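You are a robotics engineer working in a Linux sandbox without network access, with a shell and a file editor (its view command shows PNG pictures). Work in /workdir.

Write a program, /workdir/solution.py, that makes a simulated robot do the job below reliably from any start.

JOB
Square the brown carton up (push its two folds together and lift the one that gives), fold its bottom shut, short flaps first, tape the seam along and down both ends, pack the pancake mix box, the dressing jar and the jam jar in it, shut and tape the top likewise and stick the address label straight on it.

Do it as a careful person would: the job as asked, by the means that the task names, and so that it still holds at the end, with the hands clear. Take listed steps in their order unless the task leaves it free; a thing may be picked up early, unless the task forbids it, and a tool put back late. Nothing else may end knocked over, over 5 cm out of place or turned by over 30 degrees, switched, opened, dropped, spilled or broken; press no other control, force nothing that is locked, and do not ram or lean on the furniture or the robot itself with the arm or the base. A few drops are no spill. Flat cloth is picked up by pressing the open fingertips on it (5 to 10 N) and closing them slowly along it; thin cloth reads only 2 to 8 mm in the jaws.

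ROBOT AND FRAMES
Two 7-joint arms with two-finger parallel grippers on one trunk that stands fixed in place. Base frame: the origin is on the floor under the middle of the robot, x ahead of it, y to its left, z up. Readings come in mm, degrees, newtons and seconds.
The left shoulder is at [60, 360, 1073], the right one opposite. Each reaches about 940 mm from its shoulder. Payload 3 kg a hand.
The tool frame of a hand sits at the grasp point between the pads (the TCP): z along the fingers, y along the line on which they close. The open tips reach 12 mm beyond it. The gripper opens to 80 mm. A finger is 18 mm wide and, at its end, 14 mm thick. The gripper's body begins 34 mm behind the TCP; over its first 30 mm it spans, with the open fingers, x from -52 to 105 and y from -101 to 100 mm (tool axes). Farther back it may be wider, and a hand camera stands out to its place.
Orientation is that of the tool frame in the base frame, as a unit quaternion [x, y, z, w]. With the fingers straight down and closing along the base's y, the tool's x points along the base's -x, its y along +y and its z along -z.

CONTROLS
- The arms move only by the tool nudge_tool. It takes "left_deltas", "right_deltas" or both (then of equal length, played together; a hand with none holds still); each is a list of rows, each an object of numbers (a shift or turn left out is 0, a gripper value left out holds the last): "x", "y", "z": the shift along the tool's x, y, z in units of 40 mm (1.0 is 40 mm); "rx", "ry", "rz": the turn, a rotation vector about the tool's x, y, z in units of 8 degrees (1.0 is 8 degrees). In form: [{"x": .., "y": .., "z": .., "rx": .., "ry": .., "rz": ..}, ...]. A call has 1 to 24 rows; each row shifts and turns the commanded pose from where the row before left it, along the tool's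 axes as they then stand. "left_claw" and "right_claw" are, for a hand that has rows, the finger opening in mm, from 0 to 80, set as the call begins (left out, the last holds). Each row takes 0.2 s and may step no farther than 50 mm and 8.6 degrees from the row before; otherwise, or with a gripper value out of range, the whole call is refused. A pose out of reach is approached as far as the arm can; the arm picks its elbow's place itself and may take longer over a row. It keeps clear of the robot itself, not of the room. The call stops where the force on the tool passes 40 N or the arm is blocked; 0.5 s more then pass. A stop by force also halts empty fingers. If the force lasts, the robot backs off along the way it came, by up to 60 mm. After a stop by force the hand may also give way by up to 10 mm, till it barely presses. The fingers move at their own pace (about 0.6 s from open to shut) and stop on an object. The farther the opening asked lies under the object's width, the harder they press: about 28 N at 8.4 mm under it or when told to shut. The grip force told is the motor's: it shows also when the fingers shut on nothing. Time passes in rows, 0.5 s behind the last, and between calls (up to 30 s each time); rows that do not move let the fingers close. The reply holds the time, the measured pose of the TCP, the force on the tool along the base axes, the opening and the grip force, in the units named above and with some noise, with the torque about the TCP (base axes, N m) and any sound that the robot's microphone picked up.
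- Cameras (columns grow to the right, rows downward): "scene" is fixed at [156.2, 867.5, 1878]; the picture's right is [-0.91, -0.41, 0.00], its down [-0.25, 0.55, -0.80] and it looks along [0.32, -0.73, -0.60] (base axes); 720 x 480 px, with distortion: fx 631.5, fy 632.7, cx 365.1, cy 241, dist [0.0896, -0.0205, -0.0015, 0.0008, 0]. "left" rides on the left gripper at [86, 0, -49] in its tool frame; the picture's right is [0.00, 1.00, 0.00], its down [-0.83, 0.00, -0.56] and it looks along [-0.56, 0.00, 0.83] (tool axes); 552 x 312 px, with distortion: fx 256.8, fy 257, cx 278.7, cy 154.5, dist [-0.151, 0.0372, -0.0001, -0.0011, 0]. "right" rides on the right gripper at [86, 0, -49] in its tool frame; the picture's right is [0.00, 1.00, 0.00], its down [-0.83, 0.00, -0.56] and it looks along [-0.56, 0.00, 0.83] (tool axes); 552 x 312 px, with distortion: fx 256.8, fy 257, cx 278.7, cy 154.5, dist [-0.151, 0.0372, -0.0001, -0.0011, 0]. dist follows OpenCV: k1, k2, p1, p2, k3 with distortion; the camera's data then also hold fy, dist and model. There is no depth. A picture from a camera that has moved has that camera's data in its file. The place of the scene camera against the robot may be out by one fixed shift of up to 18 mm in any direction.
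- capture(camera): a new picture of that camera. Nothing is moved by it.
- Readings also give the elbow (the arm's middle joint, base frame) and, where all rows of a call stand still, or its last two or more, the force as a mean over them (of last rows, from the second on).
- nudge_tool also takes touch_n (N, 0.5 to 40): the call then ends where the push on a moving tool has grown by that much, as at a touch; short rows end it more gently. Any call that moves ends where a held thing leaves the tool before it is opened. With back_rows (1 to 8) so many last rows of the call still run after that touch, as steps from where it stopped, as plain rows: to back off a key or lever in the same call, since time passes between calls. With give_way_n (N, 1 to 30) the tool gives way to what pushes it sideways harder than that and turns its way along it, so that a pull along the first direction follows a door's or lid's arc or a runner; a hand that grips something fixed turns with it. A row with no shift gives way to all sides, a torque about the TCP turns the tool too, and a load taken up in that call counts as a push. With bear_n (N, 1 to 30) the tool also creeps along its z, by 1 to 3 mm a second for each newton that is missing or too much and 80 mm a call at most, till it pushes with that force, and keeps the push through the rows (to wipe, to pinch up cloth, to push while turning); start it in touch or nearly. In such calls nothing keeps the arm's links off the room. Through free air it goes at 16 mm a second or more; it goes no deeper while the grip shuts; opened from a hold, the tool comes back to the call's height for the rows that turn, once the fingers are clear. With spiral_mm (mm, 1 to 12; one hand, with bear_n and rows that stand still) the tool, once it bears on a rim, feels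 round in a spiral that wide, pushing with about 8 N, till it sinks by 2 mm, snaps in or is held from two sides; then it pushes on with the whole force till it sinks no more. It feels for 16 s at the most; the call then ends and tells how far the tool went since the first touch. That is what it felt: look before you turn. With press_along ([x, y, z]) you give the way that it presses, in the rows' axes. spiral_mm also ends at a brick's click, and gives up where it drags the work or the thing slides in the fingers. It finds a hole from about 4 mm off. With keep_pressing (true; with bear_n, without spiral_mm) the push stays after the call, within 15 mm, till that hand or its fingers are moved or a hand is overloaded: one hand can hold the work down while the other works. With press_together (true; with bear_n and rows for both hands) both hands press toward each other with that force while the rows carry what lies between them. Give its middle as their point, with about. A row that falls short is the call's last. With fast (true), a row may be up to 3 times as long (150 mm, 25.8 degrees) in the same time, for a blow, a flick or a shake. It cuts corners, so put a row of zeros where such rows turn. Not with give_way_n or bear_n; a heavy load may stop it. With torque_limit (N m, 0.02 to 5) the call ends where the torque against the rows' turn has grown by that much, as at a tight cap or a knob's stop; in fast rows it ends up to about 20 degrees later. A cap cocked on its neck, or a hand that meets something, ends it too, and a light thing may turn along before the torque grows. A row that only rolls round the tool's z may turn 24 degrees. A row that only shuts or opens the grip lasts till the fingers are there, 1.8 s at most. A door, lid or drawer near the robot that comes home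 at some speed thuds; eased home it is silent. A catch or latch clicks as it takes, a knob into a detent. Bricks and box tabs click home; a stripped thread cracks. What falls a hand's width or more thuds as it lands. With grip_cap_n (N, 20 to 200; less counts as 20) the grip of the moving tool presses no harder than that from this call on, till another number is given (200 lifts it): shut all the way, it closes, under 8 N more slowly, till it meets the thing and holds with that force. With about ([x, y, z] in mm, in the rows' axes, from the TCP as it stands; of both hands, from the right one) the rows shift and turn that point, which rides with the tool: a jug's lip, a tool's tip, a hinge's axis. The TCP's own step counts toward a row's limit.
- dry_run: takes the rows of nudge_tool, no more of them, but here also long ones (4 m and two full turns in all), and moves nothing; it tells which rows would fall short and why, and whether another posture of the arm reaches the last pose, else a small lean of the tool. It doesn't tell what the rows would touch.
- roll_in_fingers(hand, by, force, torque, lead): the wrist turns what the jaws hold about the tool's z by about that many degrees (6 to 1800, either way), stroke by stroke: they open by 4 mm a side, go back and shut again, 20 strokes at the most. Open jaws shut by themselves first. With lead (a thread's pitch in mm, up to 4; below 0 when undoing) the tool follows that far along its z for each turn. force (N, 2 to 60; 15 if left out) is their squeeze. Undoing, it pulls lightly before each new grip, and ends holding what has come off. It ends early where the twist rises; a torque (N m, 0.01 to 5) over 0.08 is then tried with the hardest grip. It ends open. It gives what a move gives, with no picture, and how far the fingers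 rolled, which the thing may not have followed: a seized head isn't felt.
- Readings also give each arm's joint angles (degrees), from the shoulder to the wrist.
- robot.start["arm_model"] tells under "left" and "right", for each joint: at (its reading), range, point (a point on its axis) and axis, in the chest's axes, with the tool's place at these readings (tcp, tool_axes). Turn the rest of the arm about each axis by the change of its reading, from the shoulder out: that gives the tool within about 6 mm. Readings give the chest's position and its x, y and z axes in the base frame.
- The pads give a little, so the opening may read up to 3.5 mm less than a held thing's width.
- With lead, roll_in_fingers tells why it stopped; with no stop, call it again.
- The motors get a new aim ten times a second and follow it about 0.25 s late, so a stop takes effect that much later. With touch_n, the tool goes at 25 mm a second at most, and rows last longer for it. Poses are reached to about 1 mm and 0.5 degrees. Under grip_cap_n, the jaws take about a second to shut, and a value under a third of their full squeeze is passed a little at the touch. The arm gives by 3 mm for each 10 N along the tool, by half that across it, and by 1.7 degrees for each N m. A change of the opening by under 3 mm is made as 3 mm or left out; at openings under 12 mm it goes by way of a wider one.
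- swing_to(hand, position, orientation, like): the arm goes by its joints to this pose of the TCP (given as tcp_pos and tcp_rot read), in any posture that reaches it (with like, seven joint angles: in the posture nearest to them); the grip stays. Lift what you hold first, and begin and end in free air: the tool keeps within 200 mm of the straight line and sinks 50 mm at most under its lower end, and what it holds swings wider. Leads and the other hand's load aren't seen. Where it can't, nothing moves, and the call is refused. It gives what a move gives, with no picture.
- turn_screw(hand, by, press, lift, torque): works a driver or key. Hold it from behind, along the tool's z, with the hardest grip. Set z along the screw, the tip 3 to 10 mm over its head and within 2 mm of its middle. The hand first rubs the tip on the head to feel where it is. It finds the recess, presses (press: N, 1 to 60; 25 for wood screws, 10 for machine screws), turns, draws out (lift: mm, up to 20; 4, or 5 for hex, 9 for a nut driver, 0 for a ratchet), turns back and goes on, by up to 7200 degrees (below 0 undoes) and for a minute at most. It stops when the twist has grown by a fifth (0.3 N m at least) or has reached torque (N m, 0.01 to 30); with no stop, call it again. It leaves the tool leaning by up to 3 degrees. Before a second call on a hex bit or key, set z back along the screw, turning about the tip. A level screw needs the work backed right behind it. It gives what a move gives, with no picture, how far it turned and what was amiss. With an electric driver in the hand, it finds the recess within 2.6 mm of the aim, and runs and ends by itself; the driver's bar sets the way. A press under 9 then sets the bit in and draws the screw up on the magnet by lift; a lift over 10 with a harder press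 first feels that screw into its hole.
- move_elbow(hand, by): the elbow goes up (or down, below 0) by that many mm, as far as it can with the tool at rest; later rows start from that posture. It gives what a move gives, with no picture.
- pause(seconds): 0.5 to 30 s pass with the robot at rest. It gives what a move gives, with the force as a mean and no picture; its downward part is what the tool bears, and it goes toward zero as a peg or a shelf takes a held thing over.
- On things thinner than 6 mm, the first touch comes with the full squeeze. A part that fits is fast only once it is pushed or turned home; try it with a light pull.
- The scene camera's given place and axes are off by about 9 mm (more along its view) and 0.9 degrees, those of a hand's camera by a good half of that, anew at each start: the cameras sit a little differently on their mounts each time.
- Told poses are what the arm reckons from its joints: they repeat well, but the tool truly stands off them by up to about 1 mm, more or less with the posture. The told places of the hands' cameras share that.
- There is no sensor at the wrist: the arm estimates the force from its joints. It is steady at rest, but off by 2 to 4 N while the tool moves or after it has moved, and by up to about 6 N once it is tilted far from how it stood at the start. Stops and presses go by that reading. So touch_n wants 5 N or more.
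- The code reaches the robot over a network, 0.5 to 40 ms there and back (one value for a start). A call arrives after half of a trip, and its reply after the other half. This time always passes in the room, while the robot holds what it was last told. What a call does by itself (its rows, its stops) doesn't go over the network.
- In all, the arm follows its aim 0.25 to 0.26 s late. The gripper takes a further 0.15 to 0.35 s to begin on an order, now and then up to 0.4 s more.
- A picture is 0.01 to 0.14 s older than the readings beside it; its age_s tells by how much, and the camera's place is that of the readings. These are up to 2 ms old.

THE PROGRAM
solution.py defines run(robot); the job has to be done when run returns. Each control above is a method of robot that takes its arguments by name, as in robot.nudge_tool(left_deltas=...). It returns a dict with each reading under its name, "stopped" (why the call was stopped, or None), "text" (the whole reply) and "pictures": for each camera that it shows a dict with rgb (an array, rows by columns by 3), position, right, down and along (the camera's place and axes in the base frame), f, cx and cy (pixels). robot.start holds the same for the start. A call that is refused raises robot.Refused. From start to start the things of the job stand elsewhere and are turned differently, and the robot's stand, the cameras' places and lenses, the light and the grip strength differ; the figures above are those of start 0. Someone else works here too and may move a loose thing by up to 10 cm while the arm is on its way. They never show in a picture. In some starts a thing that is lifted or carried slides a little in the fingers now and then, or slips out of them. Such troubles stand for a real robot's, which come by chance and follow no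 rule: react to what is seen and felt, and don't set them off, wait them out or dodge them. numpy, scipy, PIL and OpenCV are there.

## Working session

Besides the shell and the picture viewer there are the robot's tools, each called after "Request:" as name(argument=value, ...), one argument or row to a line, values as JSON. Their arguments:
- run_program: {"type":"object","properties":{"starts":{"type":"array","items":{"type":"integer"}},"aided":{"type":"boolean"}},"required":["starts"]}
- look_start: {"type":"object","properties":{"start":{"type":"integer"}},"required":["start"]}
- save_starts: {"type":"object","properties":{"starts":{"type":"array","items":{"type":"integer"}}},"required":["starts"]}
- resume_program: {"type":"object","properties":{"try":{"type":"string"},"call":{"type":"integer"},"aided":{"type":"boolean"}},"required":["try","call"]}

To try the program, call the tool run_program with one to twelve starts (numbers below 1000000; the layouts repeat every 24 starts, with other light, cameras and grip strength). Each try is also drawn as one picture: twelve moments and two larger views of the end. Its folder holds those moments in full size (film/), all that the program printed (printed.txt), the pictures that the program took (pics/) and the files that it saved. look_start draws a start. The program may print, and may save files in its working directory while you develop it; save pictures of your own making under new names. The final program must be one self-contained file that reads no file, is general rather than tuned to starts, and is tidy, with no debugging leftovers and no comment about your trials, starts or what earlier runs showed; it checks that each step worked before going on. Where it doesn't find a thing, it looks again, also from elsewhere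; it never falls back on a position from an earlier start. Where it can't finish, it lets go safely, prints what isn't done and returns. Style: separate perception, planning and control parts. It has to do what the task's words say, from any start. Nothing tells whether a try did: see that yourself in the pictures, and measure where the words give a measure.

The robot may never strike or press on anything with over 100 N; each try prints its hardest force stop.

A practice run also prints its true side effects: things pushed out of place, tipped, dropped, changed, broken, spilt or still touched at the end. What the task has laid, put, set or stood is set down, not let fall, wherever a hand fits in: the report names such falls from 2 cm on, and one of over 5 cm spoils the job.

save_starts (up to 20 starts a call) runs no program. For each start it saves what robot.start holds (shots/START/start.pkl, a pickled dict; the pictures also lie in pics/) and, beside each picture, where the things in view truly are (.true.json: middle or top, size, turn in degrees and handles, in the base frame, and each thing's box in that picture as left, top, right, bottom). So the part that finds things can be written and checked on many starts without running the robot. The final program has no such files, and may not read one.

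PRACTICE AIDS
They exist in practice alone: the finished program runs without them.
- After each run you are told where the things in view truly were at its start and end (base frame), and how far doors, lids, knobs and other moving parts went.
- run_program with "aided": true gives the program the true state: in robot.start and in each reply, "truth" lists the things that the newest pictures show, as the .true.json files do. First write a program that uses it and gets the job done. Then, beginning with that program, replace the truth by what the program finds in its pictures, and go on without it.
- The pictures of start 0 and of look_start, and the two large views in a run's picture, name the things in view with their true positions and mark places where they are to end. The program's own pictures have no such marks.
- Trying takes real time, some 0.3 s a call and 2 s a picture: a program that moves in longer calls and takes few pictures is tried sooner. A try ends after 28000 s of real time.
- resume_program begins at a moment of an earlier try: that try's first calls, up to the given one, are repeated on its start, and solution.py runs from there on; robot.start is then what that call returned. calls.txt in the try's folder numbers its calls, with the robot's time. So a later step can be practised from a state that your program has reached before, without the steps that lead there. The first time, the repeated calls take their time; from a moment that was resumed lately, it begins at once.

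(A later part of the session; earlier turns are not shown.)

```bash
cd /workdir && cat src/60_job.py
```

```text
# =============================================================================================
# Control: the job
# =============================================================================================

TRIES = 3


def expect(condition, complaint):
    if not condition:
        raise Trouble(complaint)


def possible(action):
    try:
        action()
    except Trouble:
        return False
    return True


class Job:
    """The steps of the job.  Each looks first, does what is left to do, and checks what came of it."""

    def __init__(self, robot):
        self.body = Body(robot)
        self.room = Room()
        self.mover = Mover(self.body, self.room)
        self.planner = Planner(self.mover.arms, self.room)
        self.eyes = Eyes(self.room)
        self.taken = {}                 # for a hand: what it holds, and where that was taken from with which grasp
        self.holding = False            # whether the left hand holds the flaps shut
        self.gun_home = None
        self.poor_strips = 0            # strips of tape on the seam at hand that have not stuck everywhere
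        self.labelled = False
        self.top_down = 50
        self.surveys = itertools.count()

    def steps(self):
        return [('find the things', self.survey), ('square the carton up', self.square_up), ('stand it on its top', self.stand_up),
                ('shut and tape its bottom', self.close), ('put the tape gun aside', self.return_gun), ('turn the carton over', self.turn_over),
                ('open its top out', self.open_out), ('pack the goods', self.pack), ('raise the top flaps', self.gather),
                ('shut and tape its top', self.close), ('put the tape gun back', self.return_gun), ('stick the label on', self.label)]

    def attempt(self, step):
        """Tries a step till it works.  Returns None, or what stood against it."""
        for _ in range(TRIES):
            try:
                return step()
            except Trouble as trouble:
                complaint = str(trouble)
                note('trouble', trouble)
                self.let_go()
                if self.taken:
                    break
        return complaint

    # ---- looking

    def picture(self, hand='right'):
        """A picture, with the balls of the robot that may hide things in it."""
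        picture, (middles, radii) = self.body.picture(hand), self.mover.other_arm(hand)
        fingers = finger_balls(self.body.opening(hand))
        fingers[:, :3] = self.body.pose(hand).outer(fingers[:, :3])
        return dict(picture, hand=hand, hiding=np.vstack([np.column_stack([middles[0], radii]), fingers]))

    def views(self, target, distance, slant, azimuth=None):
        """Pictures of a target from one place after another."""
        self.park('left')
        azimuth = bearing(self.planner.out_from('right', target)) if azimuth is None else azimuth
        for aside, slanting, farther in OTHER_VIEWS:
            pose = viewpoint(target, azimuth + aside, slant + slanting, distance + farther)
            if possible(lambda: self.mover.reach('right', [pose], claw=80)):
                yield self.picture()

    def find(self, name):
        place = self.room.places[name]
        for picture in self.views(place.p + 50 * Z, 290, 8 if self.room.carton.holds(place) else 28):
            if self.eyes.locate(name, picture):
                return self.room.places[name]
        raise Trouble('the %s is not to be seen' % name)

    def inspect(self, expected=None, *others):
        """Looks at the carton, which should be as expected, or else like one of the others.  A lying tube is looked into."""
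        carton = self.room.carton = expected or self.room.carton
        top = max(solid.corners()[:, 2].max() for solid in carton.solids())
        pictures = []
        for picture in (self.views(carton.pose.at(0, 0, 70), 350, 48, carton.floor().yaw) if carton.lies() and carton.skew > 10
                        else self.views(carton.pose.at_height(top - 30).p, 330, 20)):
            pictures = pictures[-1:] + [picture]
            if self.eyes.inspect(pictures, others):
                return self.room.carton
        raise Trouble('the carton is not to be seen')

    def approach(self, name, plan, claw):
        """Takes a hand to the start of the path that plan makes for a thing, till the thing is seen to be still there.

        Returns the hand, its path, and how the thing lies off from where the path was made for."""
        places, hidden = self.room.places, False
        for _ in range(4):
            (hand, path), before = plan(), places[name]
            self.park(OTHER[hand])
            self.mover.reach(hand, path, (name, CARTON) if self.room.carton.holds(path[-1]) else (name,), claw)
            seen = self.eyes.locate(name, self.picture(hand))
            if (seen or hidden) and places[name].distance_to(before) < 16 and places[name].angle_to(before) < 10:
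                places[name] = places[name] if hand == 'right' else before
                return hand, path, places[name] @ before.inverse()
            hidden = self.find(name).distance_to(before) < 5 and not seen
        raise Trouble('the %s does not stay where it was seen' % name)

    def survey(self):
        """Looks round till all things are found, then from all sides to learn how the camera sits."""
        pictures, again = [], next(self.surveys)
        self.room.places.clear()
        self.park('left')

        def look(target, azimuth, slant, distance):
            if possible(lambda: self.mover.reach('right', [viewpoint(target, azimuth + 14 * again, slant - 8 * again, distance)])):
                pictures.append(self.picture())
        for count, (ahead, aside, azimuth) in enumerate(SURVEY_VIEWS, 1):
            look((self.room.places.get(TABLE) or BEFORE_ROBOT).at(ahead, aside, 0), azimuth, 35, 480)
            if count >= 3 and self.eyes.survey(pictures):
                break
        else:
            raise Trouble('not all things are to be seen')
        for azimuth, slant, distance in CALIBRATING_VIEWS:
            look(self.room.carton.pose.p, azimuth, slant, distance)
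        self.eyes.calibrate(pictures)

    # ---- getting clear

    def park(self, hand):
        if self.body.aim[hand].distance_to(PARKS[hand]) > 60 and not (hand == 'left' and self.holding):
            expect(self.mover.park(hand), 'the %s hand finds no way back' % hand)

    def take(self, hand, name, grasp, width, claw):
        """Comes down on a thing, grips it and lifts it a little."""
        body = self.body
        body.go(hand, grasp.raised(35), step=20)
        expect(not body.go(hand, grasp, step=5, touch_n=10), 'the fingers met something beside the %s' % name)
        expect(abs(body.grip(hand, claw) - width) < 5, 'the %s is not in the fingers' % name)
        self.taken[hand] = name, self.room.places.pop(name), grasp, width
        self.mover.loads[hand] = load_balls(name, self.taken[hand][1].inverse() @ grasp)
        body.go(hand, grasp.raised(14), step=5)

    def release(self, hand, height):
        """Opens a hand; what it held is taken to be under it, at this height."""
        name, place, grasp, width = self.taken.pop(hand)
        place = self.body.pose(hand) @ grasp.inverse() @ place
        self.room.places[name] = Pose.upright(place.p, place.yaw).at_height(height)
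        self.mover.loads[hand] = NO_LOAD
        self.body.grip(hand, max(width + 14, 50))

    def set_down(self, hand, pose):
        name, place, grasp, _ = self.taken[hand]
        self.body.go(hand, pose.at_height(min(self.body.aim[hand].p[2], pose.p[2] + 30)), step=20)
        expect(self.body.go(hand, pose.raised(-9), step=2, touch_n=8), 'there is nothing under the %s' % name)
        self.release(hand, (pose @ grasp.inverse() @ place).p[2])

    def put_back(self, hand):
        _, place, grasp, width = self.taken[hand]
        if abs(self.body.opening(hand) - width) < 8:
            if self.body.aim[hand].distance_to(grasp) > 20:
                self.mover.reach(hand, [grasp.raised(100), grasp], (*self.room.places, CARTON), step=25)
            self.set_down(hand, grasp)
        else:
            self.release(hand, place.p[2])
        self.body.go(hand, self.body.aim[hand].raised(90), step=20)

    def let_go(self):
        """Puts back what the hands hold and takes them clear."""
        body = self.body
        self.holding = False
        body.rest()
        for hand in ('right', 'left'):
            pose = body.aim[hand]
            if hand not in self.taken and pose.p[2] < PARKS[hand].p[2] - 30:
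                possible(lambda: body.go(hand, pose.backed(30).raised(15), pose.backed(30).raised(90), claw=max(30, body.opening(hand)), step=10))
            elif hand in self.taken and pose.distance_to(self.taken[hand][2]) > 20:
                possible(lambda: body.go(hand, pose.at_height(min(pose.p[2] + 130, max(pose.p[2], PARKS[hand].p[2]))), step=10))
        for hand in sorted(HANDS, key=lambda hand: hand in self.taken):
            if hand not in self.taken or possible(lambda: self.put_back(hand)):
                possible(lambda: self.park(hand))

    # ---- the goods

    def loose_goods(self):
        return [name for name in GOODS if name in self.room.places and not self.room.carton.holds(self.room.places[name])]

    def carry(self, name, plan):
        """Takes a good and sets it down at the end of the path that plan makes.  If it slips, it is taken again."""
        body, width = self.body, PANCAKE_SIZE[1] if name == PANCAKE else 2 * JAR_RADIUS
        self.find(name)
        for _ in range(TRIES):
            hand, path, change = self.approach(name, plan, 76)
            try:
                self.take(hand, name, change @ path[1], width, width - 12)
                body.go(hand, *path[2:-1], step=25, swivel=6)
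                expect(abs(body.opening(hand) - width) < 5, 'the %s has slipped out of the fingers' % name)
                self.set_down(hand, path[-1])
            except Trouble as trouble:
                note('trouble', trouble)
                self.let_go()
                if name in self.room.places and not self.room.carton.holds(self.find(name)):
                    continue
                return
            body.go(hand, body.aim[hand].at_height(max(pose.p[2] for pose in path)), step=25)
            return
        raise Trouble('the %s cannot be carried' % name)

    def shift(self, wanted, plan, space):
        """Shifts one of the wanted goods as plan says, or else one that is in the hands' way."""
        planner, places = self.planner, self.room.places
        others = sorted(set(self.loose_goods()) - {wanted[0]}, key=lambda name: places[name].distance_to(places[wanted[0]]))
        choices = [(name, functools.partial(plan, name)) for name in wanted]
        choices += [(name, functools.partial(planner.freeing, name, wanted[0], space)) for name in others]
        for name, choice in choices:
            if possible(choice):
                return self.carry(name, choice)
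        raise Trouble('the %s cannot be shifted' % wanted[0])

    def clear(self, space):
        """Sets aside the goods that stand in the working space."""
        planner, places = self.planner, self.room.places
        for _ in range(8):
            wanted = [name for name in self.loose_goods() if planner.in_way(name, places[name], space)]
            if not wanted:
                return
            self.shift(sorted(wanted, key=lambda name: -places[name].p[1]), lambda name: planner.clearing(name, space), space)
        raise Trouble('the goods do not get out of the way')

    def pack(self):
        planner = self.planner
        for name in self.loose_goods():
            self.inspect()
            for _ in range(4):
                if not possible(lambda: planner.packing(name)):
                    self.shift([name], lambda name: planner.fetching(name, NO_LOAD), NO_LOAD)
            self.carry(name, lambda: planner.packing(name))
            expect(self.room.carton.holds(self.find(name)), 'the %s is not in the carton' % name)
        for name in GOODS:
            del self.room.places[name]

    # ---- the carton

    def make_room(self):
        """Slides the flat carton to where both hands get at its folds, and clears the table round it."""
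        body, planner = self.body, self.planner
        for _ in range(4):
            floor = self.room.carton.floor()
            goal = floor if planner.fold_room(floor) >= 4 else planner.fold_start()
            self.clear(planner.working_space(goal))
            if goal is not floor:
                path = riding(flat_press(floor, 3), [floor, floor.toward(goal, 1.05)])
                self.mover.reach('right', [path[0].raised(60)] + path, (CARTON,), 80)
                body.go('right', path[0].raised(8), step=15)
                body.go('right', path[0], step=2)
                body.go('right', path[1], step=5, swivel=1)
                body.go('right', path[1].raised(60))
            if self.inspect(Carton.lying(goal, 2)).floor().distance_to(floor) < 5 and goal is floor:
                return
        raise Trouble('the flat carton does not slide')

    def lift_fold(self):
        """Both hands push the folds together and raise the right one, till the walls stand square."""
        body, carton, goal = self.body, self.room.carton, self.planner.fold_goal()
        approach, lift = fold_approach(carton.floor(), carton.skew), fold_lift(carton.floor(), goal, carton.skew)
        after = {'left': fold_release(goal), 'right': fold_arc(goal, 90, 133)}
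        for hand in ('right', 'left'):
            self.mover.reach(hand, approach[hand] + lift[hand] + after[hand], (CARTON,), 30)
        self.room.carton = carton.sheared(45)
        body.move({hand: path[1:2] for hand, path in approach.items()}, step=20)
        body.move({hand: path[2:] for hand, path in approach.items()}, step=4)
        body.move({hand: path[:1] for hand, path in lift.items()}, step=2)
        expect(carton.skew > 10 or all(body.force(hand) @ goal.y * SIDES[hand] > 5 for hand in HANDS), 'the fingers have missed the folds')
        body.move(lift, step=5, swivel=2)
        self.room.carton = Carton.lying(goal, 90)
        expect(body.force('right')[2] > 4, 'the fold has not come up')
        body.go('left', *after['left'][:2], step=3)
        body.go('left', *after['left'][2:])

    def square_up(self):
        """The creases are bent well past square, since they spring back."""
        body = self.body
        if self.room.carton.skew > 10:
            self.inspect()
        if self.room.carton.skew < 10:
            self.make_room()
        if self.room.carton.skew < 75:
            self.lift_fold()
        else:
            touch = fold_arc(self.room.carton.floor(), self.room.carton.skew, 133)
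            self.mover.reach('right', [touch[0].raised(60)] + touch, (CARTON,), 30)
            body.go('right', touch[0].raised(10), step=10)
        floor = self.room.carton.floor()
< truncated lines 295-342 >
...right', path, (CARTON,), 30)
            body.go('right', path[1], step=8)
            expect(1 < body.grip('right', 0) < 7, 'the flap is not in the fingers')
            body.go('right', *path[2:], step=5, swivel=2)
            body.grip('right', 30)
            body.go('right', path[-1].backed(50))
            self.inspect(carton.changed(pose=goal))

    def fold_short_flaps(self):
        for wall in (FAR, NEAR):
            if self.room.carton.upper[wall] < 35:
                above, fold, leaving = short_folding(self.room.carton, wall)
                self.ride_flap(above, fold)
                self.body.go('right', *leaving, step=8)
                expect(self.inspect(self.room.carton.with_flap(wall, 55)).upper[wall] > 35, 'a short flap has not folded')

    def fold_left_flap(self):
        """The right hand holds the short flaps down till the left flap lies over them."""
        body, mover, carton = self.body, self.mover, self.room.carton
        (hold, _), first = short_hold(carton, 90), carton.upper[LEFT]
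        if first < 35:
            self.park('right')
            mover.reach('right', [hold.raised(90), hold], (CARTON,), 80)
            body.go('right', hold.raised(65))
            for pose, opening in (short_hold(carton, angle) for angle in (54, 60, 66, 73, 81, 90)):
                body.go('right', pose, claw=opening, step=4)
            self.room.carton = carton.with_flap(FAR, 90).with_flap(NEAR, 90)
        fold, rest = long_folding(carton, 'left', first, max(38, first)), long_folding(carton, 'left', max(38, first), 85)
        above = [fold[0].raised(20).moved(carton.pose.y * 60), fold[0].raised(20), fold[0].raised(9)]
        mover.reach('left', above + fold, (CARTON,), 0, later=rest + [seam_press(carton), side_press(carton)])
        self.press_along('left', above[1:], fold)
        if first < 35:
            body.go('right', hold.backed(25), step=5)
            body.go('right', hold.backed(150))
        body.go('left', *rest, step=5)
        self.room.carton = self.room.carton.with_flap(LEFT, 85)

    def fold_long_flaps(self):
        """The flaps shut together, so that neither comes down on the other's fingertips.  The left hand ends astride the seam."""
        self.fold_left_flap()
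        body, carton = self.body, self.room.carton
        fold, together = long_folding(carton, 'right', carton.upper[RIGHT], 55), {hand: long_folding(carton, hand, 55, 90) for hand in HANDS}
        above = [fold[0].raised(40), fold[0].raised(9)]
        self.mover.reach('right', above + fold + together['right'], (CARTON,), 0)
        self.press_along('right', above, fold)
        body.go('left', *long_folding(carton, 'left', 85, 55), step=5)
        body.move(together, step=5)
        body.go('left', seam_press(carton), claw=30, step=3, swivel=4)
        body.go('right', together['right'][-1].raised(12), step=4)
        body.go('right', together['right'][-1].backed(110))
        self.holding = True
        expect(self.inspect(carton.changed(upper=SHUT, skew=np.clip(carton.skew, 87.8, 92.2))).upper == SHUT, 'the flaps are not shut')

    def hold_seam(self):
        press = seam_press(self.room.carton)
        self.park('right')
        self.mover.reach('left', [press.raised(70), press], (CARTON,), 30, later=[side_press(self.room.carton)])
        self.press_along('left', [press.raised(18)], [press] * 2)
        self.holding = True

    def close(self):
        self.stage_gun()
        carton = self.room.carton
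        if self.inspect(carton, carton.changed(upper=SPRUNG, taped=False)).upper == SHUT:
            self.hold_seam()
        else:
            self.centre()
            self.fold_short_flaps()
            self.centre()
            self.fold_long_flaps()
        self.tape()

    def tip(self):
        """Both hands squeeze the carton between its long walls and give it a quarter turn."""
        body, carton, site = self.body, self.room.carton, self.planner.site()
        down, inward, turning, outward, up = parts = quarter_turn(carton, site)
        self.mover.reach_both({hand: [pose for paths in parts for pose in paths[hand]] for hand in HANDS}, (CARTON,), {'left': 0, 'right': 80})
        body.move(down, step=20)
        body.move(inward, step=2)
        expect((body.force('left') - body.force('right')) @ carton.pose.y > 14, 'the fingers have missed the walls')
        body.move(turning, step=7, swivel=3)
        body.move(outward, step=3)
        body.move(up)
        self.inspect(tipped(carton, site), carton)

    def turn_over(self):
        carton = self.room.carton
        self.inspect(carton, *([] if carton.lower == SHUT else [tipped(carton, self.planner.site())]))
        for _ in range(4):
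            if self.room.carton.lower != SHUT:
                self.clear(self.planner.working_space())
                self.tip()
        expect(self.room.carton.lower == SHUT, 'the carton does not turn over')

    def push_flaps(self, above, pairs):
        """Both hands come down beside two opposite flaps and push them at once, so that the carton stays put."""
        paths = by_hand(pairs)
        self.mover.reach_both({hand: [path[0].raised(above)] + path for hand, path in paths.items()}, (CARTON,),
                              dict.fromkeys(HANDS, 50))
        self.body.move(paths, step=8)
        self.body.move({hand: [path[-1].raised(above)] for hand, path in paths.items()})

    def open_out(self):
        """Sets the goods ready, then bends the long flaps far out to let the hand in."""
        planner = self.planner
        self.centre()
        space = planner.working_space()
        for name in GOODS * 2:
            place, fetch = self.room.places[name], functools.partial(planner.fetching, space=space)
            if not planner.takeable(name, place, 6) or not planner.packable(name, place, 4) and possible(lambda: fetch(name)):
                self.shift([name], fetch, space)
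        self.clear(space)
        self.inspect()
        self.centre()
        carton = self.room.carton
        self.push_flaps(50, [long_spread(carton, angle) for angle in np.r_[span(14, -135, 10), -135, -135, span(-120, -30, 15)]])
        carton = self.inspect(carton.with_flap(LEFT, -68).with_flap(RIGHT, -68))
        expect(max(carton.upper[LEFT], carton.upper[RIGHT]) < -55, 'the long flaps are not open wide')

    def gather(self):
        carton = self.inspect()
        first = min(carton.upper[LEFT], carton.upper[RIGHT]) - 12
        pairs = [long_gather(carton, angle) for angle in np.r_[span(first, 18, 10), span(8, -22, 10)]]
        beside = {hand: pose.moved(carton.pose.y * SIDES[hand] * 22) for hand, pose in pairs[0].items()}
        self.push_flaps(70, [beside] + pairs)
        carton = self.inspect(carton.with_flap(LEFT, -6).with_flap(RIGHT, -6))
        expect(min(carton.upper[LEFT], carton.upper[RIGHT]) > -18, 'the long flaps have not come up')

    # ---- taping

    def slide_gun(self, way):
        """Slides the gun by its knob along the way, or a part of it.  Where the knob is out of reach, the fingertips press on the roll."""
        body, start = self.body, self.room.places[GUN]
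        path, pinched = self.planner.gun_dragging(way)
        self.park('left')
        self.mover.reach('right', path, (GUN,), 50 if pinched else 18)
        if self.eyes.locate(GUN, self.picture()) and self.room.places[GUN].distance_to(start) > 12:
            return
        self.gun_home = self.gun_home or start
        self.press_along('right', path[1:2], [path[2]] * 2)
        if not pinched or abs(body.grip('right', KNOB_WIDTH - 9) - KNOB_WIDTH) < 4:
            body.go('right', *path[3:-1], step=6 if pinched else 3, swivel=3)
            self.room.places[GUN] = path[-2] @ path[2].inverse() @ start
        else:
            note('knob', body.opening('right'))
        if pinched:
            body.grip('right', 50)
        body.go('right', body.aim['right'].raised(50), step=15)

    def stage_gun(self):
        """Slides the gun to where its handle can be taken."""
        for _ in range(7):
            if self.planner.grip_room(self.find(GUN)) >= 0:
                return
            self.slide_gun(self.planner.gun_fetching())
        raise Trouble('the tape gun does not come within reach')

    def take_gun(self):
        places = self.room.places
        self.stage_gun()
        self.approach(GUN, lambda: ('right', [(places[GUN] @ GUN_HOLD).raised(by) for by in (90, 0, 110)]), 50)
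        self.gun_home, grip = self.gun_home or places[GUN], places[GUN] @ GUN_HOLD
        self.take('right', GUN, grip, HANDLE_WIDTH, 0)
        self.body.go('right', grip.raised(100), step=20)

    def return_gun(self):
        places = self.room.places
        for count in range(7):
            if self.find(GUN).distance_to(self.gun_home) < 20 + 3 * count and places[GUN].angle_to(self.gun_home) < 12 + 1.5 * count:
                return
            self.slide_gun(self.planner.gun_slide(self.gun_home) or between(places[GUN], self.gun_home))
        raise Trouble('the tape gun does not go back to its place')

    def roll_tape(self, far, top, near):
        """Runs the roller over the carton.  Returns how often tape was heard to rip off the roll on each stretch."""
        body, carton, rips = self.body, self.room.carton, []
        ahead, aside = carton.pose.x, side_press(carton)
        body.sounds.clear()
        self.press_along('right', [far[0].moved(ahead * 20), far[0].moved(ahead * 12)], far, step=3)
        rips.append(body.sounds.count('rip'))
        snap(self, 'far')
        body.go('right', *top[:5], step=4)
        body.go('left', body.aim['left'].raised(19), step=5)
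        body.go('left', body.aim['left'].moved(carton.pose.y * 40 + Z * 30), aside.raised(39), claw=40)
        self.press_along('left', [aside.raised(18)], [aside] * 2)
        body.go('right', *top[5:], step=5, swivel=2)
        rips.append(body.sounds.count('rip') - sum(rips))
        snap(self, 'top')
        body.go('right', *near, step=3, swivel=3)
        return rips + [body.sounds.count('rip') - sum(rips)]

    def cut_tape(self, cut):
        body, box = self.body, self.room.carton.pose
        body.sounds.clear()
        body.go('right', *cut, step=6, swivel=3)
        for ahead in range(8, 26, 2):
            if 'snap' in body.sounds:
                break
            body.go('right', cut[-1].moved(box.x * ahead), step=2)
        note('cut', (ahead, body.sounds))
        body.go('right', cut[-1].moved(-box.x * 25), step=5)
        body.go('right', cut[-1].moved(-box.x * 25 - box.y * 170).at_height(1080), step=20)
        expect('snap' in body.sounds, 'the tape is not cut')

    def tape(self):
        """Lays one strip.  After a strip that has not stuck everywhere, the next is pressed on harder."""
        body, lid = self.body, self.room.carton.lid()
        self.take_gun()
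        down = self.top_down if self.room.carton.lower == SHUT else 58
        far, top, near, cut = taping(lid, down=down)
        start = far[0].moved(lid.x * 20)
        self.mover.reach('right', [start.raised(100), start] + far + top[:5], (CARTON,), step=25, later=top[5:] + near + cut)
        sunk = self.eyes.gun_sinking(self.picture())
        note('sunk', sunk)
        expect(abs(body.opening('right') - HANDLE_WIDTH) < 5 and sunk < 16, 'the tape gun has slipped in the fingers')
        *tracks, cut = taping(lid, max(0, sunk - 1), 2.5 * self.poor_strips, down)
        rips = self.roll_tape(*tracks)
        carton = self.room.carton = self.room.carton.changed(taped=True)
        note('rips', rips)
        snap(self, 'near')
        self.cut_tape(cut)
        body.go('left', body.aim['left'].moved(lid.y * 30 + Z * 60))
        self.holding = False
        self.park('left')
        self.put_back('right')
        self.poor_strips = 0 if rips[0] >= 3 and rips[2] >= 2 and sum(rips) >= 16 else self.poor_strips + 1
        expect(not self.poor_strips and self.inspect(carton, carton.changed(upper=SPRUNG, taped=False)).taped, 'the tape has not stuck all along the seam and down both ends')

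    # ---- labelling

    def label_path(self):
        """The peeling path, with the camera on a side that also suits the laying."""
        feeder, lid = self.room.places[FEEDER], self.room.carton.lid()
        arm, solids = self.mover.arms['right'], self.room.solids(FEEDER, CARTON)
        camera = max((-1, 1), key=lambda camera: min(arm.best_rating(path, solids, finger_balls(0))
                                                     for path in (label_peeling(feeder, camera), label_laying(lid, camera))))
        return 'right', label_peeling(feeder, camera)

    def find_label(self):
        """Where the label lies on the lid, in the lid's frame; or None."""
        lid = self.inspect().lid()
        for picture in itertools.islice(self.views(lid.p, 260, 15), 3):
            place = self.eyes.seek_label(picture)
            if place:
                return lid.inverse() @ place
        return None

    def lay_label(self):
        body, lid = self.body, self.room.carton.lid()
        self.find(FEEDER)
        _, peel, change = self.approach(FEEDER, self.label_path, 50)
        path = label_laying(lid, np.sign(peel[0].x @ self.room.places[FEEDER].y))
        body.go('right', change @ peel[1], step=5)
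        body.grip('right', 0)
        body.go('right', *(change @ pose for pose in peel[2:]), step=5)
        self.mover.loads['right'] = LABEL_BALLS
        try:
            self.mover.reach('right', path, (CARTON,), step=15)
        finally:
            self.mover.loads['right'] = NO_LOAD
        snap(self, 'over')
        body.go('right', *path[1:], step=4)
        body.go('right', path[-1].raised(4), claw=12)
        body.rest(1)
        body.go('right', path[-1].raised(4).backed(40), step=3)
        body.go('right', path[-1].raised(70).backed(40))

    def press_label(self):
        lid, stops = self.room.carton.lid(), span(48, -48, 16)
        self.mover.reach('right', [label_dab(lid, stops[0], -50), label_dab(lid, stops[-1], 0)], (CARTON,), 24)
        for along in stops:
            self.press_along('right', [label_dab(lid, along, -8)], [label_dab(lid, along, depth) for depth in (5, 5, -8)])
        self.body.go('right', label_dab(lid, stops[-1], -80))

    def label(self):
        self.inspect()
        if not self.labelled:
            self.lay_label()
            self.labelled = True
        self.press_label()
        place = self.find_label()
        note('label', place and (place.p, place.yaw))
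        self.labelled = place is not None
        expect(self.labelled, 'the label is not on the carton')
        expect(abs(wrap(place.yaw, 180)) < 10, 'the label is askew')


def run(robot):
    job = Job(robot)
    steps = job.steps()
    for done, (_, step) in enumerate(steps):
        complaint = job.attempt(step)
        if complaint:
            print('Stopped because %s.  Not done: %s.' % (complaint, '; '.join(task for task, _ in steps[done:])))
            return
    job.let_go()
```

```bash
cd /workdir && sed -n 292,345p src/60_job.py; cat src/10_geometry.py src/15_things.py
```

```text
            self.mover.reach('right', [touch[0].raised(60)] + touch, (CARTON,), 30)
            body.go('right', touch[0].raised(10), step=10)
        floor = self.room.carton.floor()
        body.go('right', *fold_arc(floor, self.room.carton.skew, 133), step=4)
        body.rest(6)
        back = fold_arc(floor, 130, 92)
        body.go('right', *back, step=5)
        body.go('right', back[-1].moved(30 * Z - 8 * floor.y))
        expect(abs(self.inspect(Carton.lying(floor, 90)).skew - 90) < 7, 'the carton is not square')

    def stand_up(self):
        body, carton = self.body, self.room.carton
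        if carton.stands():
            self.inspect()
            return
        poses = standing_up(carton, self.planner.site())
        paths = ([pinch.moved(carton.pose.z * 45)] + riding(pinch, [carton.pose] + poses)
                 for pinch in (flap_pinch(carton, aside, camera) for aside in (20, 40, 60) for camera in (1, -1)))
        path = self.planner.best(paths, CARTON, hand='left')
        self.park('right')
        self.mover.reach('left', path, (CARTON,), 30)
        body.go('left', path[1], step=8)
        expect(1 < body.grip('left', 0) < 7, 'the flap is not in the fingers')
        body.go('left', *path[2:-1], step=15, swivel=4)
        body.go('left', path[-1], step=2)
        expect(body.opening('left') > 1, 'the carton has slipped out of the fingers')
        self.room.carton = carton.changed(pose=poses[-1].raised(1.5))
        body.grip('left', 30)
        body.go('left', path[-1].raised(60))
        self.inspect()

    def press_along(self, hand, above, path, step=5):
        """Comes down on the first pose of a path and follows it."""
        self.body.go(hand, *above, step=10)
        self.body.go(hand, path[0], step=2)
        self.body.go(hand, *path[1:], step=step)

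    def ride_flap(self, above, path):
        self.mover.reach('right', above + path, (CARTON,), 0)
        self.press_along('right', above, path)

    def centre(self):
        """Slides the standing carton to its site, if it has wandered off and has a flap up to take it by."""
        body = self.body
        for _ in range(3):
            carton = self.room.carton
            goal = self.planner.site().at_height(carton.pose.p[2])
            if np.all(np.abs(goal.inner(carton.pose.p)) < (10, 18, 1)) and goal.angle_to(carton.pose) < 3.5 or abs(carton.upper[RIGHT]) > 25:
                return
            path = self.planner.best((flap_slide(carton, goal, camera) for camera in (1, -1)), CARTON)
            self.mover.reach('right', path, (CARTON,), 30)
            body.go('right', path[1], step=8)
            expect(1 < body.grip('right', 0) < 7, 'the flap is not in the fingers')
            body.go('right', *path[2:], step=5, swivel=2)
"""Square up a flat carton, tape its bottom, pack three goods, tape its top and label it.

Parts: geometry, perception, planning, control.  Units: mm, degrees, newtons; base frame.
"""
import functools
import itertools
import math
import re

import cv2
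import numpy as np

# =============================================================================================
# Geometry
# =============================================================================================

X, Y, Z = np.eye(3)
HANDS = ('left', 'right')
OTHER = {'left': 'right', 'right': 'left'}


class Trouble(Exception):
    """A step did not work out."""


def vec(*values):
    return np.array(values, float)


def unit(v):
    return np.asarray(v, float) / np.linalg.norm(v)


def level(v):
    return vec(v[0], v[1], 0)


def sin(degrees):
    return math.sin(math.radians(degrees))


def cos(degrees):
    return math.cos(math.radians(degrees))


def wrap(degrees, period=360):
    return (degrees + period / 2) % period - period / 2


def ramp(x, xs, ys):
    return float(np.interp(x, xs, ys))


def span(first, last, step):
    return np.linspace(first, last, 1 + max(1, math.ceil(abs(last - first) / step)))


def heading(degrees):
    return vec(cos(degrees), sin(degrees), 0)


def bearing(v):
    return math.degrees(math.atan2(v[1], v[0]))


def from_rotvec(radians):
    return cv2.Rodrigues(np.asarray(radians, float))[0]


def to_rotvec(R):
    return cv2.Rodrigues(np.ascontiguousarray(R))[0].ravel()


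def turn(axis, degrees):
    return from_rotvec(unit(axis) * math.radians(degrees))


def axes(z, x):
    """The rotation with this z axis whose x axis is nearest to x."""
    z = unit(z)
    x = unit(x - z * (z @ x))
    return np.column_stack([x, np.cross(z, x), z])


def leaning(camera_side, degrees):
    """Fingers down, the camera toward camera_side and raised by leaning the hand away from it."""
    side = unit(level(camera_side))
    return axes(side * sin(degrees) - Z * cos(degrees), side * cos(degrees) + Z * sin(degrees))


DOWN = leaning(-X, 0)


class Pose:
    """A place and an orientation."""

    def __init__(self, p, R=np.eye(3)):
        self.p, self.R = np.asarray(p, float), R

    @staticmethod
    def upright(p, yaw):
        return Pose(p, turn(Z, yaw))

    @staticmethod
    def touching(point, R, tip):
        """The pose with orientation R whose own point tip lies at point."""
        return Pose(point - R @ tip, R)

    x = property(lambda self: self.R[:, 0])
    y = property(lambda self: self.R[:, 1])
    z = property(lambda self: self.R[:, 2])
    yaw = property(lambda self: bearing(self.x))

    def __matmul__(self, other):
        return Pose(self.p + self.R @ other.p, self.R @ other.R)

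    def inverse(self):
        return Pose(-self.R.T @ self.p, self.R.T)

    def at(self, x, y, z):
        return self.p + self.R @ (x, y, z)

    def outer(self, points):
        return np.asarray(points) @ self.R.T + self.p

    def inner(self, points):
        return (np.asarray(points) - self.p) @ self.R

    def moved(self, shift):
        return Pose(self.p + shift, self.R)

    def raised(self, by):
        return self.moved(Z * by)

    def at_height(self, z):
        return self.raised(z - self.p[2])

    def backed(self, by):
        return self.moved(-self.z * by)

    def angle_to(self, other):
        return math.degrees(np.linalg.norm(to_rotvec(self.R.T @ other.R)))

    def distance_to(self, other):
        return float(np.linalg.norm(self.p - other.p))

    def toward(self, other, share):
        return Pose(self.p + (other.p - self.p) * share, self.R @ from_rotvec(to_rotvec(self.R.T @ other.R) * share))


def between(first, last, count=8):
    return [first.toward(last, share) for share in np.linspace(0, 1, count + 1)]


def subdivide(paths, step, swivel):
    """Fills in equally long lists of poses, in step with each other; their first poses are left out."""
    filled = [[] for _ in paths]
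    for k in range(1, len(paths[0])):
        count = max(max(1, math.ceil(path[k - 1].distance_to(path[k]) / step - 1e-3),
                        math.ceil(path[k - 1].angle_to(path[k]) / swivel - 1e-3)) for path in paths)
        for path, out in zip(paths, filled):
            out += [path[k - 1].toward(path[k], i / count) for i in range(1, count + 1)]
    return filled


class Solid:
    """A block: the pose of its middle and its size.  Fingers and loads may come close to a support."""

    def __init__(self, pose, size, support=False):
        self.pose, self.half, self.support = pose, np.asarray(size, float) / 2, support

    def placed(self, pose):
        return Solid(pose @ self.pose, 2 * self.half, self.support)

    def corners(self):
        return self.pose.outer(np.array(list(itertools.product((-1, 1), repeat=3))) * self.half)

    def distance(self, points):
        out = np.abs(self.pose.inner(points)) - self.half
        return np.linalg.norm(np.maximum(out, 0), axis=-1) + np.minimum(out.max(axis=-1), 0)

    def surface(self, spacing=25):
        """Points all over the block's faces."""
        ticks = [np.linspace(-h, h, 1 + math.ceil(2 * h / spacing)) for h in self.half]
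        grid = np.stack(np.meshgrid(*ticks), -1).reshape(-1, 3)
        return self.pose.outer(grid[(np.abs(grid) >= self.half - 1e-6).any(axis=1)])


def block(x, y, z, support=False):
    """The solid between these limits along each axis."""
    limits = np.array([x, y, z], float)
    return Solid(Pose(limits.mean(axis=1)), np.abs(limits[:, 1] - limits[:, 0]), support)


def clearance(points, solids, radii=0):
    """The least distance from balls to solids, along the last axis of the balls."""
    least = np.full(np.shape(points)[:-2], 999.0)
    for solid in solids:
        least = np.minimum(least, (solid.distance(points) - radii).min(axis=-1, initial=999))
    return least


# ---------------------------------------------------------------------------------------------
# The shapes of the things
# ---------------------------------------------------------------------------------------------

CARD, LENGTH, WIDTH, FLAP = 3.5, 210, 150, 75.5
LONG_HINGE, SHORT_HINGE = 50.5, 47.0            # from the middle of the walls
RIGHT, FAR, LEFT, NEAR = range(4)               # the walls; left and right are the long ones
ON_FLAPS, ON_BOTTOM = LONG_HINGE + FLAP, LONG_HINGE + CARD / 2      # height of the middle over the table
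SHUT, SPRUNG = (90, 90, 90, 90), (45, 88, 52, 88)      # the flaps' angles when shut, and when let go without tape


class Carton:
    """The carton: x along its long walls, y across them, z toward the flaps that are worked on."""

    def __init__(self, pose, upper=(0, 0, 0, 0), lower=(0, 0, 0, 0), skew=90, taped=False):
        self.pose, self.upper, self.lower, self.skew, self.taped = pose, tuple(upper), tuple(lower), skew, taped

    def changed(self, **values):
        return Carton(**{**vars(self), **values})

    def with_flap(self, wall, angle):
        return self.changed(upper=[angle if k == wall else old for k, old in enumerate(self.upper)])

    @staticmethod
    def lying(floor, skew):
        """The carton on the long wall whose middle is floor, with its z toward -x of floor."""
        return Carton(floor @ Pose((0, -cos(skew) * WIDTH / 2, sin(skew) * WIDTH / 2 + CARD), np.column_stack([-Y, Z, -X])), skew=skew)

    def sheared(self, skew):
        return Carton.lying(self.floor(), skew) if self.lies() else self.changed(skew=skew)

    def stands(self):
        return self.pose.z[2] > 0.5

    def lies(self):
        return self.pose.y[2] > 0.5

    def floor(self):
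        """The frame on the table under a lying carton."""
        return self.pose @ Carton.lying(Pose((0, 0, 0)), self.skew).pose.inverse()

    def lid(self):
        """The frame in the middle of the upper face of the shut carton."""
        return self.pose @ Pose((0, 0, ON_BOTTOM))

    def wall(self, k):
        """The middle of a wall: y outward, z along the tube."""
        ring = [X * x * LENGTH / 2 + heading(self.skew) * y * WIDTH / 2 for x, y in ((-1, -1), (1, -1), (1, 1), (-1, 1))]
        along = unit(ring[(k + 1) % 4] - ring[k])
        outward = np.cross(along, Z)
        middle = (ring[k] + ring[(k + 1) % 4]) / 2 + outward * CARD / 2
        return self.pose @ Pose(middle, np.column_stack([-along, outward, Z]))

    def flap(self, k, angle=None, end=1):
        """The middle of a flap's hinge: y along its outer face's normal, z toward its free edge."""
        angle = (self.upper if end > 0 else self.lower)[k] if angle is None else angle
        hinge = SHORT_HINGE if k % 2 else LONG_HINGE
        return self.wall(k) @ Pose((0, 0, end * hinge), turn(Y, 90 - 90 * end) @ turn(X, angle))

    def holds(self, place):
        return self.lower == SHUT and (np.abs(self.pose.inner(place.p)[:2]) < (LENGTH / 2, WIDTH / 2)).all()

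    def solids(self):
        plates = []
        for k in range(4):
            half, hinge = (WIDTH / 2, SHORT_HINGE) if k % 2 else (LENGTH / 2, LONG_HINGE)
            plates.append(block((-half, half), (-CARD / 2, CARD / 2), (-hinge, hinge)).placed(self.wall(k)))
            plates += [block((2 - half, half - 2), (-CARD / 2, CARD / 2), (0, FLAP)).placed(self.flap(k, end=end))
                       for end in (1, -1)]
        return plates


# The other things have their frame on the table under their middle.
PANCAKE, DRESSING, JAM, GUN, FEEDER, LABEL, LEAFLET, TABLE, CARTON = (
    'pancake mix box', 'dressing jar', 'jam jar', 'tape gun', 'label feeder', 'label', 'leaflet', 'table', 'carton')
GOODS = (PANCAKE, DRESSING, JAM)
PANCAKE_SIZE, JAR_RADIUS, JAR_HEIGHT = (105, 54, 42), 25, 65
GUN_HUB, GUN_ROLLER, GUN_GRIP = vec(37.5, 12.5, 53), vec(141.5, -49, 27), vec(-42, -17, 29)
ROLLER_RADIUS, HANDLE_WIDTH, KNOB_WIDTH, TAPE_WIDTH = 12.5, 22, 27.5, 48
FEEDER_HEIGHT, LABEL_LENGTH, LABEL_WIDTH = 75, 114, 76
LABEL_END = vec(-83, 0, FEEDER_HEIGHT)          # the middle of the label's free end, in the feeder's frame
TABLE_DEPTH, TABLE_WIDTH = 499, 935             # x of the table points from its near edge to the wall
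BEFORE_ROBOT = Pose((780, -260, 740))           # where the table is looked for, at the height of its top
JAR_SHAPE = [Solid(Pose((0, 0, JAR_HEIGHT / 2), turn(Z, angle)), (2 * JAR_RADIUS, 26, JAR_HEIGHT)) for angle in (0, 60, 120)]
SHAPES = {
    PANCAKE: [Solid(Pose((0, 0, PANCAKE_SIZE[2] / 2)), PANCAKE_SIZE)],
    DRESSING: JAR_SHAPE,
    JAM: JAR_SHAPE,
    GUN: [Solid(Pose(GUN_HUB * (1, 1, 0) + 28 * Z, turn(Z, angle)), (106, 54, 56)) for angle in (0, 60, 120)]
    + [block((-153, -20), (-29, -5), (12, 46)), block((70, 154), (-62, -18), (0, 54))],
    FEEDER: [block((-59, 59), (-60, 60), (0, FEEDER_HEIGHT)), block((-84, 0), (-38, 38), (FEEDER_HEIGHT - 3, FEEDER_HEIGHT + 3))],
    LEAFLET: [Solid(Pose((-14, 0, 145), turn(Y, 19.5)), (14, 420, 310)), block((-68, 68), (-210, 210), (0, 25))],
    TABLE: [block((-TABLE_DEPTH / 2, TABLE_DEPTH / 2), (-TABLE_WIDTH / 2, TABLE_WIDTH / 2), (-60, 0), support=True),
            block((TABLE_DEPTH / 2, 900), (-2000, 2000), (-740, 1500))],
}


class Room:
    """What is known to stand where."""

    def __init__(self):
        self.places = {}
        self.carton = None

    def solids(self, *but):
        found = [solid.placed(pose) for name, pose in self.places.items() if name not in but for solid in SHAPES[name]]
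        return found + (self.carton.solids() if self.carton and CARTON not in but else [])
```

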